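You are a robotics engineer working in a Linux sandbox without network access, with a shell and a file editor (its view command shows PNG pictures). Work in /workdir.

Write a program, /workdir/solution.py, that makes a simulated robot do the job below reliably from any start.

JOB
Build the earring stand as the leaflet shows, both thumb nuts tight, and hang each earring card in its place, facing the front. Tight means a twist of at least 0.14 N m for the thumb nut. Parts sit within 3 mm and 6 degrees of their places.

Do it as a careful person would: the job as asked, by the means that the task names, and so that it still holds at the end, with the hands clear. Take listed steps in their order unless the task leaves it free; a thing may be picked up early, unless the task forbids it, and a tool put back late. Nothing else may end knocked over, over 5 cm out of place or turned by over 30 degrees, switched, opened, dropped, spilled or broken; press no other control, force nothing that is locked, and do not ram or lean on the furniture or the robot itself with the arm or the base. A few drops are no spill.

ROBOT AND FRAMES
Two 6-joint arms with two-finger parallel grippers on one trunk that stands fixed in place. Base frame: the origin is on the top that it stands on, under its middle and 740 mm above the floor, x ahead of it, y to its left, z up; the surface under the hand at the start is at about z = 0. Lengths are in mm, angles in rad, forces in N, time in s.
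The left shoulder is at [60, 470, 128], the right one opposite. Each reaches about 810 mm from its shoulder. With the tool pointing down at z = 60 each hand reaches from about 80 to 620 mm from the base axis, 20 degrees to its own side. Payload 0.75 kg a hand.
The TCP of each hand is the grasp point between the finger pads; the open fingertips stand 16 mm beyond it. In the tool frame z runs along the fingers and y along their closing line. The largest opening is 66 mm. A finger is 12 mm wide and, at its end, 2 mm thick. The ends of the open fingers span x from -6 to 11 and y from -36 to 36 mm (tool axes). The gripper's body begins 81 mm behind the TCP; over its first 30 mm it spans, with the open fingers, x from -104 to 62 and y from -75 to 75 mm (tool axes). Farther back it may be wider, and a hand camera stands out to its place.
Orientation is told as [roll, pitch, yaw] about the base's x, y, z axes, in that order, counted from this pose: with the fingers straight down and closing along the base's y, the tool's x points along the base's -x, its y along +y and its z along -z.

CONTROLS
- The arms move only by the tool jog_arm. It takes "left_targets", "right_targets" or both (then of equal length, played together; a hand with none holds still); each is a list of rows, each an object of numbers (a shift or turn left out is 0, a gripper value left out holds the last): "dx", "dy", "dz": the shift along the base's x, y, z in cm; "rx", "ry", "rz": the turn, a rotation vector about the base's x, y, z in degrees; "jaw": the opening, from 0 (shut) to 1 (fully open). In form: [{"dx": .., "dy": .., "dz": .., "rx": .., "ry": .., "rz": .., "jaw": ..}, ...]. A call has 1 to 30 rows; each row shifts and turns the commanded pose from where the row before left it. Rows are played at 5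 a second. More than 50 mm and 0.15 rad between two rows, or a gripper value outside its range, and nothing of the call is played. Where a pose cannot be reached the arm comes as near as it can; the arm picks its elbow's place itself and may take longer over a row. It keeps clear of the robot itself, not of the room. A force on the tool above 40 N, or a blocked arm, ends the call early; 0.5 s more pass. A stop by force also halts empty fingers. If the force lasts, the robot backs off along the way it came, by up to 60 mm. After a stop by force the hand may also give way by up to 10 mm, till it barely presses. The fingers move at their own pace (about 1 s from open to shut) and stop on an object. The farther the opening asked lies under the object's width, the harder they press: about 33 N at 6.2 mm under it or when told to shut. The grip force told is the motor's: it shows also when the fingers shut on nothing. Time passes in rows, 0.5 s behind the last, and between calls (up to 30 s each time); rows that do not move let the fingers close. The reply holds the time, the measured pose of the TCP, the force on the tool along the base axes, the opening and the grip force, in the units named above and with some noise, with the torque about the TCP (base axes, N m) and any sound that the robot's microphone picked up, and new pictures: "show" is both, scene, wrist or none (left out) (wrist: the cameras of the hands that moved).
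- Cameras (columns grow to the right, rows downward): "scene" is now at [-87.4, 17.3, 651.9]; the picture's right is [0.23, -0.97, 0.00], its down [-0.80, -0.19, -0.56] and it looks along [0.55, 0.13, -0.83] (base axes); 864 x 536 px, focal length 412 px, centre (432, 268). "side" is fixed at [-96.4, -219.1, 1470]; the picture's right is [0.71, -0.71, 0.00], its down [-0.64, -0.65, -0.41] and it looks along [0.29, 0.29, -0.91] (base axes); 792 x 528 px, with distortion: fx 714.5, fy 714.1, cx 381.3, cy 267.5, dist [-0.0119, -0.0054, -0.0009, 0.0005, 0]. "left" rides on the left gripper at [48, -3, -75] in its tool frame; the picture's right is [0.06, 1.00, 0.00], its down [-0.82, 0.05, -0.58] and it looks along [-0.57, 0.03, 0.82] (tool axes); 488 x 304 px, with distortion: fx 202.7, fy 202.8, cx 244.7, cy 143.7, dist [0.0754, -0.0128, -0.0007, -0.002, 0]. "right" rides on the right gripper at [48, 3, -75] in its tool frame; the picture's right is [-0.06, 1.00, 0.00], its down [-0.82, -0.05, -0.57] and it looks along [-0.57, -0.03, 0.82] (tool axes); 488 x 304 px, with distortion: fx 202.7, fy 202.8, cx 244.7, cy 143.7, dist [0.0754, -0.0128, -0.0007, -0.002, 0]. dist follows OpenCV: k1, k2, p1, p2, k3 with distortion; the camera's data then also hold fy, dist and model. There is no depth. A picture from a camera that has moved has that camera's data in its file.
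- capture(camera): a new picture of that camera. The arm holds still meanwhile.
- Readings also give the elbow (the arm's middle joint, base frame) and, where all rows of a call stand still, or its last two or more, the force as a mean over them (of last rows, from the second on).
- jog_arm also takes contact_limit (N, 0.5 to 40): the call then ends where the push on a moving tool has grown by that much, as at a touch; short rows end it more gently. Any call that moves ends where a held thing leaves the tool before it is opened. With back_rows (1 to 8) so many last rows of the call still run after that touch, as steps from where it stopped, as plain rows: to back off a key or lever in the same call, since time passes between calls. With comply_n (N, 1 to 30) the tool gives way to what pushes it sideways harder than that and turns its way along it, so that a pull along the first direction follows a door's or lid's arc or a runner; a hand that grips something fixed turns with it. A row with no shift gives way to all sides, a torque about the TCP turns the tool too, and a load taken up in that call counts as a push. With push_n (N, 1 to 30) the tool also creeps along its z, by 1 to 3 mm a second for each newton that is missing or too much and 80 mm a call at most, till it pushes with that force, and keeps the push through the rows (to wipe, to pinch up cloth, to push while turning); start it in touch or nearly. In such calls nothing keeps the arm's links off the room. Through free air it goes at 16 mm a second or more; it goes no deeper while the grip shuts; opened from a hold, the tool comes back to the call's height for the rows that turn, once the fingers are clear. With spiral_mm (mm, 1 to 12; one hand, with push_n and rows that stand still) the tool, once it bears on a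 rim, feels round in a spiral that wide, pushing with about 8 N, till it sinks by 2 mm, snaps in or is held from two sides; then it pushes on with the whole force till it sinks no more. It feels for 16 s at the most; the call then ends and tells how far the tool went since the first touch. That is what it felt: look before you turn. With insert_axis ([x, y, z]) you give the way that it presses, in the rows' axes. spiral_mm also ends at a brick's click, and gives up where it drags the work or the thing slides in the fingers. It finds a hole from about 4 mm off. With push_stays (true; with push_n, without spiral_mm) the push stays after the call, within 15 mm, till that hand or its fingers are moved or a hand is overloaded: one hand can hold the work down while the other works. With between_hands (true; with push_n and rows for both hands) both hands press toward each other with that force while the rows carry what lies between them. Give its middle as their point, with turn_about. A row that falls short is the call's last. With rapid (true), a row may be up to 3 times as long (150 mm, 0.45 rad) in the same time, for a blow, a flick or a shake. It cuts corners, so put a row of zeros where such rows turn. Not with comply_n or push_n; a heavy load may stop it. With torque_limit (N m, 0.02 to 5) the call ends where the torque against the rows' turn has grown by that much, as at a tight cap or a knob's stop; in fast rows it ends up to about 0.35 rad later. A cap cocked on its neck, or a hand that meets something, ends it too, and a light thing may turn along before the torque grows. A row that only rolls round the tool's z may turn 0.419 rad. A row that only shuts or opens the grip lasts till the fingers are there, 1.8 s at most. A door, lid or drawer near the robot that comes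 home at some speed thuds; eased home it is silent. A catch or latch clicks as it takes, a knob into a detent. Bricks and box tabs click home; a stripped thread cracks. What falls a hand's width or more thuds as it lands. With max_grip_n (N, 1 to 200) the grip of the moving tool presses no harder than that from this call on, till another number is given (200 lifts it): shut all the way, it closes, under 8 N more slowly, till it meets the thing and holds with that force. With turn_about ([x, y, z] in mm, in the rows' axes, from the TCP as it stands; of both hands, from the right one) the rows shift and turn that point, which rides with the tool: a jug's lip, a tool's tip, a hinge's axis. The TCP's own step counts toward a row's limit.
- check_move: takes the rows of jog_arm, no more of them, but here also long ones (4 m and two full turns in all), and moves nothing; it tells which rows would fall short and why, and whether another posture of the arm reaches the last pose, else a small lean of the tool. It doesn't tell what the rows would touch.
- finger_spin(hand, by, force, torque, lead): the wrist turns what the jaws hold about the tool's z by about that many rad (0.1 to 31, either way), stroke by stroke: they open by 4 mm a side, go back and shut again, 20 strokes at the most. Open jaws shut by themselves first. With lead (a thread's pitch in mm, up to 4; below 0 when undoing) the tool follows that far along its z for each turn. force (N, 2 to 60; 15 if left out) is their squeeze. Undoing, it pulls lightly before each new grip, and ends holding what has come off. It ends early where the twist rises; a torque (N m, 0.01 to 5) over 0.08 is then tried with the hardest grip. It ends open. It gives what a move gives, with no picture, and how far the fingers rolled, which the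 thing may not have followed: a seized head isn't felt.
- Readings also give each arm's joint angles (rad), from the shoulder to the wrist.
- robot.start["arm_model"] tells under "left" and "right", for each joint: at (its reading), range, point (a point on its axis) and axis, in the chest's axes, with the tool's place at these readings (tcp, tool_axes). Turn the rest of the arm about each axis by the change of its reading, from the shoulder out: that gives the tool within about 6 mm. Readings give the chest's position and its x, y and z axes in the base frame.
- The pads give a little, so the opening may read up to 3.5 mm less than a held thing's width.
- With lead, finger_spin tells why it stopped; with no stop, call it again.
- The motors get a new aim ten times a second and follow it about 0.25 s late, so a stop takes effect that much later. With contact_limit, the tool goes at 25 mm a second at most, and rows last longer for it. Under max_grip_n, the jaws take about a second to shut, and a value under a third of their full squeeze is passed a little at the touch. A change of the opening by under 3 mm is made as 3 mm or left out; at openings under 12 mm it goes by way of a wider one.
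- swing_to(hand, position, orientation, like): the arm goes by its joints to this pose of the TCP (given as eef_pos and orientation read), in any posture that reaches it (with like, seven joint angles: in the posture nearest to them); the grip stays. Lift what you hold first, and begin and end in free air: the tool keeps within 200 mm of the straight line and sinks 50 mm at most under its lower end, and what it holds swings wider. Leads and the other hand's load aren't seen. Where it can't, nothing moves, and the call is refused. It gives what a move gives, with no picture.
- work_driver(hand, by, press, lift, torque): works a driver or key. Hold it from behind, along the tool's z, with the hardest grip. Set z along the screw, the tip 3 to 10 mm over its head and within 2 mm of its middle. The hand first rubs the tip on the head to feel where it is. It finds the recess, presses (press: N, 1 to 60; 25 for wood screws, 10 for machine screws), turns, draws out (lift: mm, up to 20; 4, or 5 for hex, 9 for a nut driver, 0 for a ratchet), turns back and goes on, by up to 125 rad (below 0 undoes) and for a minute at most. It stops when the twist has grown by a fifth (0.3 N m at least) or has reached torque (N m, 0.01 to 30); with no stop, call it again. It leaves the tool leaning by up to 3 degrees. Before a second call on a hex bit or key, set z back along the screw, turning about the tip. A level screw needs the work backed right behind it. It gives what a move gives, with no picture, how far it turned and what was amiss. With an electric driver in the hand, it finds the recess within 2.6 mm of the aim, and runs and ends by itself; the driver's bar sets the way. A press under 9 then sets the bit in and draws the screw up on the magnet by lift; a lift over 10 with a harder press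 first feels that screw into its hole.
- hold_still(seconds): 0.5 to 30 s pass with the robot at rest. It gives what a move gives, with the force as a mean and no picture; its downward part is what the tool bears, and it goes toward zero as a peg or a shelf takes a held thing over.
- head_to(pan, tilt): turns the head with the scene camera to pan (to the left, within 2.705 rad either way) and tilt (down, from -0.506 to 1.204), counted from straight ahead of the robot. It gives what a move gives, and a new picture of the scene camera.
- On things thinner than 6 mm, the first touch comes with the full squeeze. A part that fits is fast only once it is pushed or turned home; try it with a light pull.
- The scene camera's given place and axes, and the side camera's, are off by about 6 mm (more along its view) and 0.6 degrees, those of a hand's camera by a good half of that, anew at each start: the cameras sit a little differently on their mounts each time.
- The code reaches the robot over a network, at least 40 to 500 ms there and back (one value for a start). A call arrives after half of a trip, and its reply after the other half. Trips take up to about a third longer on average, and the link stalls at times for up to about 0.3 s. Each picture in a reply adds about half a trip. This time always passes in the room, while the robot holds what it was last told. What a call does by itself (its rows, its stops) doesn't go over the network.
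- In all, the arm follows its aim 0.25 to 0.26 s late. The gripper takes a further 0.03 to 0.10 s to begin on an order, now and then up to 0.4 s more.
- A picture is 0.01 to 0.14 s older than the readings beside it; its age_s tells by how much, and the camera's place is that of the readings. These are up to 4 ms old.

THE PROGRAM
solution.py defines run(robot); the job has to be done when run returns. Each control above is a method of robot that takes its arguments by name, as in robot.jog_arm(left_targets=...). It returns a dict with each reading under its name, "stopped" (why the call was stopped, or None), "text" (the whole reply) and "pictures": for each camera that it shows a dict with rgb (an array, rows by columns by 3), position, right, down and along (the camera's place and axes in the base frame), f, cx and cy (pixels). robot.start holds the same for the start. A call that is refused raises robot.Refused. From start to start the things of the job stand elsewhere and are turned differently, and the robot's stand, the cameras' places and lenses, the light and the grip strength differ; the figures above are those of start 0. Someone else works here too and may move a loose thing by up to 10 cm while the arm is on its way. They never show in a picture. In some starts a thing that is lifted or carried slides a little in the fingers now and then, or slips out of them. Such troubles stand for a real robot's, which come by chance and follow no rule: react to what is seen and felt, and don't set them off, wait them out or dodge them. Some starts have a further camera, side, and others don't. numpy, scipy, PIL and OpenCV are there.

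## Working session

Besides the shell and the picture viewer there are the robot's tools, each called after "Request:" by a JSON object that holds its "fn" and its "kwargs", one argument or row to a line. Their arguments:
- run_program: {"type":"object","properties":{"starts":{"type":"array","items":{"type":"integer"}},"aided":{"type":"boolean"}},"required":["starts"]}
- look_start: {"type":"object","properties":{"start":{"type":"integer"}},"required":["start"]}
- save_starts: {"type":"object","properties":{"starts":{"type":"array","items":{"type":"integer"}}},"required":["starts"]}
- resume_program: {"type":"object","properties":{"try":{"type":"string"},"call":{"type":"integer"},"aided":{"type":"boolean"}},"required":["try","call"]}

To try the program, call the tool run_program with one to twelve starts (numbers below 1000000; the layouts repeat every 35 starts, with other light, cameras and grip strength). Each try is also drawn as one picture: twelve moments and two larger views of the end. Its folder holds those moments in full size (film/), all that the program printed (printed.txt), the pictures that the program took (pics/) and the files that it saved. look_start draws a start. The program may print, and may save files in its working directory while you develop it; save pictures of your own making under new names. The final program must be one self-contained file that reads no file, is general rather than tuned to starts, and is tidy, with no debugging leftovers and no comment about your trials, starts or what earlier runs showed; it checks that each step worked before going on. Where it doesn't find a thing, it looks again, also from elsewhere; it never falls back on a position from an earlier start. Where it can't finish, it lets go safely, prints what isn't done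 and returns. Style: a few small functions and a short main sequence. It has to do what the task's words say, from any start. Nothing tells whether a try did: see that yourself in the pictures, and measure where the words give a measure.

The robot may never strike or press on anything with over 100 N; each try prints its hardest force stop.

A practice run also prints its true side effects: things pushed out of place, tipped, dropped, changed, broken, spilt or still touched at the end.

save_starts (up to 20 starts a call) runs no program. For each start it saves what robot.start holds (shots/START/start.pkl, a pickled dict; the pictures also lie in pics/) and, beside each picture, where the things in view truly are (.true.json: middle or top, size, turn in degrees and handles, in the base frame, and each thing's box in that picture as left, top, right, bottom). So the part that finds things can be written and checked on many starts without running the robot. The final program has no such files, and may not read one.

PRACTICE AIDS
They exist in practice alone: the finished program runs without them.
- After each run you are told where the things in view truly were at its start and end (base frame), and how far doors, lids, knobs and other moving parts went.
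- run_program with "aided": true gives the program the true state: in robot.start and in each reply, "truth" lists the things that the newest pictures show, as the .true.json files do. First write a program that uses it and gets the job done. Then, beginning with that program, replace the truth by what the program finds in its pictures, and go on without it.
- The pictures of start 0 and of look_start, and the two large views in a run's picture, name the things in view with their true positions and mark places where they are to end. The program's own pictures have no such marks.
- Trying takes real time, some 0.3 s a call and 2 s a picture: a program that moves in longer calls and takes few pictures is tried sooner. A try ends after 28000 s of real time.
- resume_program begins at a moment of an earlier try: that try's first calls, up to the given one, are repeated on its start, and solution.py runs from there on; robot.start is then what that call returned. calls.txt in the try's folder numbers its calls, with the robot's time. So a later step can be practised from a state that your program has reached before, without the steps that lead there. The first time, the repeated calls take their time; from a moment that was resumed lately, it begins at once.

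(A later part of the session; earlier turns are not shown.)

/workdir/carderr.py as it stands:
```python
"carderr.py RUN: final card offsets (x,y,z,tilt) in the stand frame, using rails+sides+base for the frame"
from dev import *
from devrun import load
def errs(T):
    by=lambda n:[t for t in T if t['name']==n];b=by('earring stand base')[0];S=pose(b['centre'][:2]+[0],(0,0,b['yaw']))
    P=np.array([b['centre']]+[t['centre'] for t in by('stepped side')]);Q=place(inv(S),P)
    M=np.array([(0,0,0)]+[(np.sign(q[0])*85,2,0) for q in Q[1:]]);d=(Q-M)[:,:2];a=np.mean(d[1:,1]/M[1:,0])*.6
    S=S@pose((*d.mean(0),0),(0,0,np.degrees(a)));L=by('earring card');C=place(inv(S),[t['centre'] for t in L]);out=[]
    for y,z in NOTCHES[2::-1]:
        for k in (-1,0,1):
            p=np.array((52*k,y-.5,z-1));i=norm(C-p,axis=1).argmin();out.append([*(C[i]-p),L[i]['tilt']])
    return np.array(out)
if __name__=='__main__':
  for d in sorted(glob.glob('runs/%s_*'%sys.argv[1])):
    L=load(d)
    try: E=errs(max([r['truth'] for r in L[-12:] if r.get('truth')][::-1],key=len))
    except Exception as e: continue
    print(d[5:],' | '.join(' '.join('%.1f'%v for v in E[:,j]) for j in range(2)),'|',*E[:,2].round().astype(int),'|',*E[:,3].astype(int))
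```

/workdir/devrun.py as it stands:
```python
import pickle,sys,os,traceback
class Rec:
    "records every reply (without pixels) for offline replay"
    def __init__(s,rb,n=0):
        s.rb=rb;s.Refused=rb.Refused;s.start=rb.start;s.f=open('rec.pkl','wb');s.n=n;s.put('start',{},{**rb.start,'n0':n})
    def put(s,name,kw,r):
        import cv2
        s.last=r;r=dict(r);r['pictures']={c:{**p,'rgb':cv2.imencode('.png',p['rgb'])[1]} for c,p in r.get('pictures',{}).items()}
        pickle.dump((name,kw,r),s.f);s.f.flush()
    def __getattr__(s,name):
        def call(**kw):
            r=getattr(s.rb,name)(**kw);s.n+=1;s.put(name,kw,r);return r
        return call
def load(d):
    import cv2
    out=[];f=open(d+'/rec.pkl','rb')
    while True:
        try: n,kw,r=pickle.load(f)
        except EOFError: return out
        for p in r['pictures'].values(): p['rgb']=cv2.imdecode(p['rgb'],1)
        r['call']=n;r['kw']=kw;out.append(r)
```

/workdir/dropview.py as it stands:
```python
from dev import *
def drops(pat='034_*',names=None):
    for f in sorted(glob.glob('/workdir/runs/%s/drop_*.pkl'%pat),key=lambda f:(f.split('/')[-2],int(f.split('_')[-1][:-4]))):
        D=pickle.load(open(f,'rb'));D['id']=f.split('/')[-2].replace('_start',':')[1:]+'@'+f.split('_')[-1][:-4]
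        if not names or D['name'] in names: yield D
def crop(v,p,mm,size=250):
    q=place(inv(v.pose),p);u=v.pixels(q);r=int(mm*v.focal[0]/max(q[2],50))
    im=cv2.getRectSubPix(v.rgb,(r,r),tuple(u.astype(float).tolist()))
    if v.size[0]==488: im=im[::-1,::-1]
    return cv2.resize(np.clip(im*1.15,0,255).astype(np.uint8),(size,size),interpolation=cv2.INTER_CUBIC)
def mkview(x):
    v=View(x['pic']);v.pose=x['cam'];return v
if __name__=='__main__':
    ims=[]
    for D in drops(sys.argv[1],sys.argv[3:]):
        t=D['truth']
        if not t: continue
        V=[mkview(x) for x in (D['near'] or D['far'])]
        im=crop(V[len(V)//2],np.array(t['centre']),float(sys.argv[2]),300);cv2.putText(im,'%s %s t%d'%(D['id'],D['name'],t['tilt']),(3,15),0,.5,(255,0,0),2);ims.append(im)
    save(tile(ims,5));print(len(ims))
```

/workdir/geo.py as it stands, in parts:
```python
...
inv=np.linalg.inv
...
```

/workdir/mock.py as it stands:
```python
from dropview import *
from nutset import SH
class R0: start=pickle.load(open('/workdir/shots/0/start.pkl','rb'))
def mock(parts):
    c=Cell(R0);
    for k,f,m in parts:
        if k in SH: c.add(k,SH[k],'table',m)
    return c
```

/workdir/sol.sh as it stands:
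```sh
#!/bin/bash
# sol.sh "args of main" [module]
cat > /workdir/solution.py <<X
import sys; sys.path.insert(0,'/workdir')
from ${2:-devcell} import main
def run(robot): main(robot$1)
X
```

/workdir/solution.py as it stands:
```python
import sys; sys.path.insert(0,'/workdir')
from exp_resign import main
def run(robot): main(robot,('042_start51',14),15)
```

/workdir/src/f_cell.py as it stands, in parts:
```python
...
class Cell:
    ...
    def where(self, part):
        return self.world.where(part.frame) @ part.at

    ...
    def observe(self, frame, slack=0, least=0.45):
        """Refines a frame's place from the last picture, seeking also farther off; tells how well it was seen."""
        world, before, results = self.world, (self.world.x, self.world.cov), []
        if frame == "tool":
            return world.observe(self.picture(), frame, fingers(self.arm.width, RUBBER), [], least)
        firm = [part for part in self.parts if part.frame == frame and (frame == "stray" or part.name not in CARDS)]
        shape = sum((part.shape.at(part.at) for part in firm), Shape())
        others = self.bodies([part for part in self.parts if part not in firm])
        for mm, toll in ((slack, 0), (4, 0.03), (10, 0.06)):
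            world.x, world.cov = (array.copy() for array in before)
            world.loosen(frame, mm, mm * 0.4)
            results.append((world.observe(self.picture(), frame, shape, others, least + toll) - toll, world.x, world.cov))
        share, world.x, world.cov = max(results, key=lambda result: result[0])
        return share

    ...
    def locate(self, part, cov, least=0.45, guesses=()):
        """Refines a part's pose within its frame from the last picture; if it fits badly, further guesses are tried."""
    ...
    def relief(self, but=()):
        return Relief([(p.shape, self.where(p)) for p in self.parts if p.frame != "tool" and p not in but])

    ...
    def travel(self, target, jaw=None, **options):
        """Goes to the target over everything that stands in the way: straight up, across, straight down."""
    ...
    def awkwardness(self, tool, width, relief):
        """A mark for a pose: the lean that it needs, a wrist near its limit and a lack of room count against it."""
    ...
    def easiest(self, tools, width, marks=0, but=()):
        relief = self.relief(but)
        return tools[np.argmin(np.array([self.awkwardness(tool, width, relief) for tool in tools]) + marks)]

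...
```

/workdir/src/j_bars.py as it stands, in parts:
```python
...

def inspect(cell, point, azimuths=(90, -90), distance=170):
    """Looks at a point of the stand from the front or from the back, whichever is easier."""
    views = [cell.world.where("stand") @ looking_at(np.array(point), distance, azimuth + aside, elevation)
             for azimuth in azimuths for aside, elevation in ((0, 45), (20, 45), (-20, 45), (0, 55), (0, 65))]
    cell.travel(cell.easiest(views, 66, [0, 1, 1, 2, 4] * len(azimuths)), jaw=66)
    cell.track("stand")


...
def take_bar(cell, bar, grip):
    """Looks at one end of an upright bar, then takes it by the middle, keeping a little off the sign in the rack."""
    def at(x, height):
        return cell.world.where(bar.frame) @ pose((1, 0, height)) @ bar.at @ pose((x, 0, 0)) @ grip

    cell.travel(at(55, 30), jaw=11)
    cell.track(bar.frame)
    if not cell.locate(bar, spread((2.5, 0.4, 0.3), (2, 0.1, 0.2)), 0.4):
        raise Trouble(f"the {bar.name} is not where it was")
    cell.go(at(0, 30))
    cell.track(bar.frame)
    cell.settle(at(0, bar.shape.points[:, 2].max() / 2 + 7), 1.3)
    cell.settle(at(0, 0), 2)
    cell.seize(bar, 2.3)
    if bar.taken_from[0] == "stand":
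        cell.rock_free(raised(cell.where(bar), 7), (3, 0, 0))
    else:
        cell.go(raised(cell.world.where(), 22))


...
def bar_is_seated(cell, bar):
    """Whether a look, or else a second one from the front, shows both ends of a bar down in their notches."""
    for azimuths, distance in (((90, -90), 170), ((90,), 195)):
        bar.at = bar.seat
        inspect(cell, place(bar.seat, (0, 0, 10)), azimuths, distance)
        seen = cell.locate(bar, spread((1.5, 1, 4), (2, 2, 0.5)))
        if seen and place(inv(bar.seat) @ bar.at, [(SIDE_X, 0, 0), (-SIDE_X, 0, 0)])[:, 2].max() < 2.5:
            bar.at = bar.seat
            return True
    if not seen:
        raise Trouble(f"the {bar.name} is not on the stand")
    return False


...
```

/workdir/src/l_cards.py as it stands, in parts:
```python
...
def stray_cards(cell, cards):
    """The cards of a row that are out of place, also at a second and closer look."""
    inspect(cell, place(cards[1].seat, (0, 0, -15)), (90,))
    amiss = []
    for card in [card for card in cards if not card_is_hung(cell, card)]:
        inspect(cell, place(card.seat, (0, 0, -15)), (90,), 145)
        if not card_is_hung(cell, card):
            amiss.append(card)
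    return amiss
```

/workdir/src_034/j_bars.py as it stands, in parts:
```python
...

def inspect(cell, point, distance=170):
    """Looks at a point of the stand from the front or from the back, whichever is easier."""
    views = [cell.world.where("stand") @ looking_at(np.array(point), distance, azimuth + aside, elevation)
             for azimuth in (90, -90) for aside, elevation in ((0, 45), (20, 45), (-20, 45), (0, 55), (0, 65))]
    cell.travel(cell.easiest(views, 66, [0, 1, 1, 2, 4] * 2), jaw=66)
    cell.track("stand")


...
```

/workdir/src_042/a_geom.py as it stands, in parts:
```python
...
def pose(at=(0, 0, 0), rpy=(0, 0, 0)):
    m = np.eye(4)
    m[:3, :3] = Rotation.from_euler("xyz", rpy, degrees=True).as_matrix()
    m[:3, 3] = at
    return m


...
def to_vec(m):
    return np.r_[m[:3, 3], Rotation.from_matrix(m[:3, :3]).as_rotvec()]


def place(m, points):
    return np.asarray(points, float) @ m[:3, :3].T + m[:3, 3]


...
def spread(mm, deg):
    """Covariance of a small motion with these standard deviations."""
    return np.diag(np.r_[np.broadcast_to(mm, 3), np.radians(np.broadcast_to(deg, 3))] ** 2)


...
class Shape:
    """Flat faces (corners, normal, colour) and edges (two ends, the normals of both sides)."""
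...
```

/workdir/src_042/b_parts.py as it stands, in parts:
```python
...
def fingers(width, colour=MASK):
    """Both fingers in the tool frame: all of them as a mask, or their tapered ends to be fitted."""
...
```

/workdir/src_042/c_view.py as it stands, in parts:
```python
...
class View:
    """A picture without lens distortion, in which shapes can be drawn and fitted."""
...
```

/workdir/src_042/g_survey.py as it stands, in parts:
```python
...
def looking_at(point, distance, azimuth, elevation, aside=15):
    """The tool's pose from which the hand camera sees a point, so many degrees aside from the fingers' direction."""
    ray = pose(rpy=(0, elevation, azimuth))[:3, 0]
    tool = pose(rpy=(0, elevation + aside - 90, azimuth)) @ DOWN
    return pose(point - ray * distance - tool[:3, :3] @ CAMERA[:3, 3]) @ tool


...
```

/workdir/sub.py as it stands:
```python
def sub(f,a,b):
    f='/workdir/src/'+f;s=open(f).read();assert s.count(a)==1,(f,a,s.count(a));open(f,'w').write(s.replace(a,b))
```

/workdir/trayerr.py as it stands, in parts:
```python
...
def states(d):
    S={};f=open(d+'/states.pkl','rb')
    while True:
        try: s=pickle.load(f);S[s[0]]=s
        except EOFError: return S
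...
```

```bash
cd /workdir; export OMP_NUM_THREADS=1 OPENBLAS_NUM_THREADS=1; cat > t71.py <<'E'
"stand tracking with / without the sign during card steps"
from dev import *
from devrun import load
SH={'base':BASE,'rack':RACK,'tray':TRAY,'side':SIDE,'rail':RAIL,'sign':SIGN,'nut':NUT,**CARDS}
d6=lambda m:np.r_[to_vec(m)[:3],np.degrees(to_vec(m)[3:])]
rng=np.random.default_rng(0);A=[]
for d in sorted(glob.glob('runs/042_start*')):
    S={};f=open(d+'/states.pkl','rb')
    while True:
        try: s=pickle.load(f);S[s[0]]=s
        except EOFError: break
    L=load(d);n0=L[0].get('n0',0);step=0
    for l in open(d+'/log.txt'):
        w=l.split()
        if 'STEP' in l: step=int(w[2])
        if 'observe stand' in l and step in(9,10,11,12,13,15,16,17,20,21,22) and int(w[0]) in S:
            n=int(w[0]);r=L[n-n0];_,cam,tool_,wd,parts=S[n];v=View(r['pictures']['left']);v.pose=cam
            if not any(k in CARDS and fr=='tool' for k,fr,m in parts): continue
            T=[t['tilt'] for t in r.get('truth') or [] if t['name']=='stall sign']
            st=[m for k,fr,m in parts if k=='base'][0]
            firm=sum((SH[k].at(inv(st)@m) for k,fr,m in parts if fr=='stand' and k not in CARDS and k!='sign'),Shape())
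            sg=[m for k,fr,m in parts if k=='sign'][0]
            oth=[(fingers(wd),inv(cam)@tool_)]+[(SH[k],inv(cam)@m) for k,fr,m in parts if k in CARDS]
            g=inv(cam)@st@pose(rng.normal(size=3)*.8)
            F=Fit(v,firm,g,spread(1.5,0.3),oth+[(SIGN,inv(cam)@sg)]);G=Fit(v,firm+SIGN.at(inv(st)@sg),g,spread(1.5,0.3),oth)
            tip=lambda f:place(inv(f.pose)@inv(cam)@tool_,(0,0,15))
            A.append([step,T[0] if T else -1,F.share,F.count,G.share,G.count,*(tip(F)-tip(G))])
A=np.array(A)
for nm,m in (('top upright',(A[:,0]<12)&(A[:,1]<3)),('top leaning',(A[:,0]<12)&(A[:,1]>3)),('mid',(A[:,0]>14)&(A[:,0]<18)),('low',A[:,0]>19)):
    a=A[m];print(nm,len(a),'share',a[:,[2,4]].mean(0).round(2),'min',a[:,[2,4]].min(0).round(2),'count',a[:,[3,5]].mean(0).round(),'min',a[:,[3,5]].min(0),'diff mean',a[:,6:].mean(0).round(2),'sd',a[:,6:].std(0).round(2),'max',abs(a[:,6:]).max(0).round(1))
E
python3 t71.py; cat t62.py
```

```text
top upright 29 share [0.69 0.71] min [0.58 0.6 ] count [330. 418.] min [239. 299.] diff mean [-0.01  0.12  0.33] sd [0.29 0.25 0.91] max [0.8 1.  2.4]
top leaning 14 share [0.71 0.62] min [0.62 0.57] count [288. 375.] min [254. 324.] diff mean [-0.12 -0.06  0.22] sd [0.27 0.13 0.91] max [0.6 0.4 2.3]
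mid 39 share [0.68 0.68] min [0.54 0.55] count [281. 304.] min [163. 184.] diff mean [-0.16 -0.07  0.31] sd [0.39 0.1  0.48] max [1.4 0.3 2.1]
low 37 share [0.7 0.7] min [0.54 0.54] count [241. 242.] min [112. 112.] diff mean [-0.01 -0.    0.  ] sd [0.04 0.01 0.01] max [0.2 0.  0. ]
from carderr import *
D=[]
for d in sorted(glob.glob('runs/042_*')):
    if not os.path.exists(d+'/cp_29.pkl'): continue
    L=load(d);E=errs(max([r['truth'] for r in L[-12:] if r.get('truth')][::-1],key=len));c=pickle.load(open(d+'/cp_29.pkl','rb'))[1]
    M={(round(p.seat[1,3]),round(p.seat[0,3])):(inv(p.seat)@p.at)[0,3] for p in c.parts if p.name in CARDS}
    m=np.array([M[y,52*k] for y,z in NOTCHES[2::-1] for k in (-1,0,1)]);D.append(E[:,0]-m);print(d[-2:],m.round(1),(E[:,0]-m).round(1))
D=np.array(D);print(D.mean(0).round(2),D.std(0).round(2))
```

```bash
cd /workdir; export OMP_NUM_THREADS=1 OPENBLAS_NUM_THREADS=1; python3 t62.py; cat carderr.py; cat judge.py | head -40
```

```text
47 [ 1.2 -0.3  0.8 -0.6 -0.3 -0.6 -0.6  0.7  0.2] [-0.4 -0.2  0.4 -0.2  0.3  0.4  0.5 -0.1  0.3]
48 [ 0.5 -0.4 -1.2  1.5 -0.7 -0.4 -0.2 -0.2 -0.2] [ 0.3 -0.1  0.1 -0.7  0.   0.1 -0.1 -0.7  0. ]
49 [-1.6 -0.8  0.4  0.  -0.4 -0.3 -1.  -0.2  1. ] [ 0.5 -0.1  0.8  0.5  0.2  0.2  1.2  0.6 -0.4]
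50 [-0.2  0.4  1.4 -1.1 -0.6 -0.4 -0.5  0.5  0.5] [-0.6  0.1  0.3 -0.2 -0.4  0.6 -0.4 -0.2  0. ]
51 [ 1.  -0.5 -0.7  1.3  0.6  0.1  0.2  0.1 -0. ] [ 0.2 -0.1  0.5 -0.2  0.   0.9 -0.1  0.5  0. ]
52 [-0.3  0.5  0.6 -0.9 -0.3  0.5  0.7  0.8  0.9] [ 0.1  0.3  0.2  0.6  0.   0.2 -0.1 -0.2 -0.2]
53 [ 0.7  0.8 -0.8  1.2  0.1  0.6  0.7  0.9 -0.6] [ 0.2  0.1  0.7 -0.5  0.6  0.2  0.8 -0.3  0.2]
54 [-0.4 -1.6 -0.6 -0.6 -0.3 -0.1 -1.3 -0.2  1.4] [-0.2  0.2  0.3 -0.7  0.2  0.   0.3  0.4 -0.1]
55 [-0.3  1.   0.3  0.  -0.1 -0.4  0.4  1.4  1.7] [-0.1 -0.3  0.4  0.6 -0.3  0.2  0.2  0.2 -1. ]
56 [-1.1 -0.4 -0.4 -0.  -0.3 -1.8 -1.7  0.2  0.3] [-0.1 -0.   0.7  0.3  0.4  0.5  0.4  0.2 -0. ]
57 [ 0.3  0.8  1.7 -0.   0.6 -0.6 -1.  -0.8 -1. ] [-0.4  0.3  0.7 -0.7 -0.1  0.4  0.8 -0.1  0.2]
58 [-0.2 -0.4  0.2 -0.6  0.2 -0.3  0.5  0.5  0.4] [-0.2 -0.7 -0.  -0.7 -0.2 -0.4  0.4 -0.4 -1. ]
[-0.05 -0.05  0.43 -0.15  0.07  0.28  0.33 -0.   -0.16] [0.31 0.27 0.25 0.49 0.28 0.31 0.44 0.37 0.4 ]
"carderr.py RUN: final card offsets (x,y,z,tilt) in the stand frame, using rails+sides+base for the frame"
from dev import *
from devrun import load
def errs(T):
    by=lambda n:[t for t in T if t['name']==n];b=by('earring stand base')[0];S=pose(b['centre'][:2]+[0],(0,0,b['yaw']))
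    P=np.array([b['centre']]+[t['centre'] for t in by('stepped side')]);Q=place(inv(S),P)
    M=np.array([(0,0,0)]+[(np.sign(q[0])*85,2,0) for q in Q[1:]]);d=(Q-M)[:,:2];a=np.mean(d[1:,1]/M[1:,0])*.6
    S=S@pose((*d.mean(0),0),(0,0,np.degrees(a)));L=by('earring card');C=place(inv(S),[t['centre'] for t in L]);out=[]
    for y,z in NOTCHES[2::-1]:
        for k in (-1,0,1):
            p=np.array((52*k,y-.5,z-1));i=norm(C-p,axis=1).argmin();out.append([*(C[i]-p),L[i]['tilt']])
    return np.array(out)
if __name__=='__main__':
  for d in sorted(glob.glob('runs/%s_*'%sys.argv[1])):
    L=load(d)
    try: E=errs(max([r['truth'] for r in L[-12:] if r.get('truth')][::-1],key=len))
    except Exception as e: continue
    print(d[5:],' | '.join(' '.join('%.1f'%v for v in E[:,j]) for j in range(2)),'|',*E[:,2].round().astype(int),'|',*E[:,3].astype(int))
"deviation of every part from its seat, from a truth list"
from dev import *
def judge(T):
    by=lambda n:[t for t in T if t['name']==n]
    if not by('earring stand base'): return 'no base'
    b=by('earring stand base')[0];S=inv(pose(b['centre'][:2]+[0],(0,0,b['yaw'])))
    seats={'stepped side':[(x,2,84) for x in (-85,85)],'card rail':[(0,y,z+12) for y,z in NOTCHES[:3]],'stall sign':[(0,78,171)],
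           'earring card':[(52*k,y-.5,z-1) for y,z in NOTCHES[:3] for k in (-1,0,1)]}
    out=[]
    for n,P in seats.items():
        L=by(n)
        if not L: out.append(n[-4:]+' none');continue
        C=place(S,[t['centre'] for t in L]);e=[];ti=[]
        for p in P:
            k=norm(C-p,axis=1).argmin();e.append(C[k]-p);ti.append(L[k]['tilt'])
        e=np.array(e);out.append('%s %.1f/%d'%(n[-4:],norm(e,axis=1).max(),max(ti)))
    return ' '.join(out)
if __name__=='__main__':
    from devrun import load
    for d in sorted(glob.glob('runs/%s_*'%sys.argv[1])):
        L=load(d);print(d[5:],judge(max([r['truth'] for r in L[-12:] if r.get('truth')][::-1],key=len)))
```

```bash
cd /workdir; export OMP_NUM_THREADS=1 OPENBLAS_NUM_THREADS=1; cat > t72.py <<'E'
from dev import *
seen={}
for f in sorted(glob.glob('runs/0[34]*_start*/cp_8.pkl'))[::-1]:
    s=int(f.split('start')[1].split('/')[0])%35
    if s in seen: continue
    try: c=pickle.load(open(f,'rb'))[1];rel=c.relief()
    except Exception as e: continue
    r=[]
    for y,z in NOTCHES:
        p=np.array((0,y,TOP+z-14+10.))
        r.append(min(c.awkwardness(c.world.where('stand')@looking_at(p,170,90+a,e),66,rel)+m for (a,e),m in zip(((0,45),(20,45),(-20,45),(0,55),(0,65)),(0,1,1,2,4))))
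    seen[s]=np.round(r)
print(len(seen),np.array(list(seen.values())).max(0),np.sort(np.array(list(seen.values())).max(1)))
E
python3 t72.py
```

```text
23 [1. 0. 0. 0.] [0. 0. 0. 0. 0. 0. 0. 0. 0. 0. 0. 0. 0. 0. 0. 0. 0. 0. 0. 0. 0. 0. 1.]
```

```bash
cd /workdir; python3 - <<'E'
from sub import sub
sub('j_bars.py','''def inspect(cell, point, azimuths=(90, -90), distance=170):
    """Looks at a point of the stand from the front or from the back, whichever is easier."""
    views = [cell.world.where("stand") @ looking_at(np.array(point), distance, azimuth + aside, elevation)
             for azimuth in azimuths for aside, elevation in ((0, 45), (20, 45), (-20, 45), (0, 55), (0, 65))]
    cell.travel(cell.easiest(views, 66, [0, 1, 1, 2, 4] * len(azimuths)), jaw=66)
''','''def inspect(cell, point, distance=170):
    """Looks at a point of the stand from the front."""
    views = [cell.world.where("stand") @ looking_at(point, distance, azimuth, elevation)
             for azimuth, elevation in ((90, 45), (110, 45), (70, 45), (90, 55), (90, 65))]
    cell.travel(cell.easiest(views, 66, [0, 1, 1, 2, 4]), jaw=66)
''')
sub('j_bars.py','''or else a second one from the front, shows''','''or else a second one, shows''')
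sub('j_bars.py','''    for azimuths, distance in (((90, -90), 170), ((90,), 195)):
        bar.at = bar.seat
        inspect(cell, place(bar.seat, (0, 0, 10)), azimuths, distance)
''','''    for distance in (170, 195):
        bar.at = bar.seat
        inspect(cell, place(bar.seat, (0, 0, 10)), distance)
''')
sub('l_cards.py','(0, 0, -15)), (90,))','(0, 0, -15)))')
sub('l_cards.py','(0, 0, -15)), (90,), 145)','(0, 0, -15)), 145)')
sub('f_cell.py','''        firm = [part for part in self.parts if part.frame == frame and (frame == "stray" or part.name not in CARDS)]
''','''        loose = {"stand": (*CARDS, "sign"), "tray": CARDS}.get(frame, ())
        firm = [part for part in self.parts if part.frame == frame and part.name not in loose]
''')
sub('j_bars.py','''    if not cell.locate(bar, spread((2.5, 0.4, 0.3), (2, 0.1, 0.2)), 0.4):''','''    leaning = [bar.at @ pose(rpy=(lean, 0, 0)) for lean in (-6, 6)]
    if not cell.locate(bar, spread((2.5, 0.4, 0.3), (2, 0.1, 0.2)), 0.4, leaning):''')
E
./sol.sh ",('042_start51',14),15" exp_resign
```

```text
(no output)
```

Request:
{"fn": "resume_program", "kwargs": {
  "try": "042_start51",
  "call": 484,
  "aided": true
}}

```text
start 51: the program ran to its end; ended at 957 s after 38 calls; force stops 0; side effects: none; picture: runs/044_start51/film.png
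truly, at the start (base frame, mm): earring stand base middle [389.0, 194.0, 18.0], turned 17.0 degrees; stepped side middle [363.0, 514.0, 84.0], turned -92.0 degrees; stepped side middle [362.0, 474.0, 84.0], turned -92.0 degrees; card rail middle [351.0, 360.0, 32.0], turned -2.0 degrees; card rail middle [351.0, 386.0, 32.0], turned -2.0 degrees; card rail middle [352.0, 412.0, 32.0], turned -2.0 degrees; stall sign middle [353.0, 438.0, 45.0], turned -2.0 degrees; earring card middle [416.0, -39.0, 31.0], turned -96.0 degrees; earring card middle [366.0, 23.0, 31.0], turned -96.0 degrees; earring card middle [465.0, -101.0, 31.0], turned -96.0 degrees; earring card middle [354.0, -88.0, 31.0], turned -96.0 degrees; earring card middle [422.0, 17.0, 31.0], turned -96.0 degrees; earring card middle [472.0, -45.0, 31.0], turned -96.0 degrees; earring card middle [410.0, -95.0, 31.0], turned -96.0 degrees; earring card middle [360.0, -33.0, 31.0], turned -96.0 degrees; earring card middle [478.0, 11.0, 31.0], turned -96.0 degrees
truly, at the end (base frame, mm): earring stand base middle [393.0, 200.0, 18.0], turned 18.0 degrees; stepped side middle [311.0, 176.0, 84.0], turned 18.0 degrees; stepped side middle [473.0, 229.0, 84.0], turned 18.0 degrees; card rail middle [400.0, 178.0, 74.0], turned -162.0 degrees; card rail middle [389.0, 214.0, 102.0], turned 18.0 degrees; card rail middle [377.0, 250.0, 130.0], turned 18.0 degrees; stall sign middle [369.0, 275.0, 171.0], turned 18.0 degrees; earring card middle [208.0, -8.0, 31.0], turned -98.0 degrees; earring card middle [329.0, 234.0, 117.0], turned 18.0 degrees; earring card middle [257.0, -67.0, 31.0], turned -98.0 degrees; earring card middle [144.0, -60.0, 31.0], turned -98.0 degrees; earring card middle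 [216.0, 48.0, 31.0], turned -97.0 degrees; earring card middle [264.0, -15.0, 31.0], turned -98.0 degrees; earring card middle [426.0, 266.0, 117.0], turned 18.0 degrees; earring card middle [377.0, 250.0, 117.0], turned 18.0 degrees; earring card middle [271.0, 35.0, 31.0], turned -98.0 degrees
['DONE', 'side 0.9/0 rail 0.9/0 sign 0.8/0 card 95.3/1']
```

```bash
cd /workdir; cat runs/044_start51/log.txt | cut -c1-120 | grep -v "observe\| l t"
```

```text
484 STEP 14 check_sign
486   locate sign stand True 0.70/139 [-0.1 -0.8  0.7 -7.4 -0.1 -0. ]
492 grip (0,) 2.0 25.5
493 grip (20,) 20.0 0.1
496   locate sign stand True 0.80/143 [ 0.3  0.3  0.3  0.8 -0.1 -0.1]
496 SEATED True
498   locate sign stand True 0.86/132 [-0.  -1.4  0.  -1.4 -0.   0. ]
503 grip (0, 200) 1.9 25.7
514 grip (14,) 13.9 0.1
517   locate sign stand True 0.71/141 [-0.  -0.3  0.4 -0.5 -0.1 -0.1]
517 SEATED True
519   locate sign stand True 0.76/168 [ 0.1 -0.4  0.4 -0.7 -0.1 -0.1]
521   locate sign stand True 0.77/130 [-0.  -0.3  0.4 -0.6 -0.1 -0.1]
521 SEATED True
```

```bash
cd /workdir; ./sol.sh ""; python3 mock.py 2>&1 | tail -3
```

```text
(no output)
```

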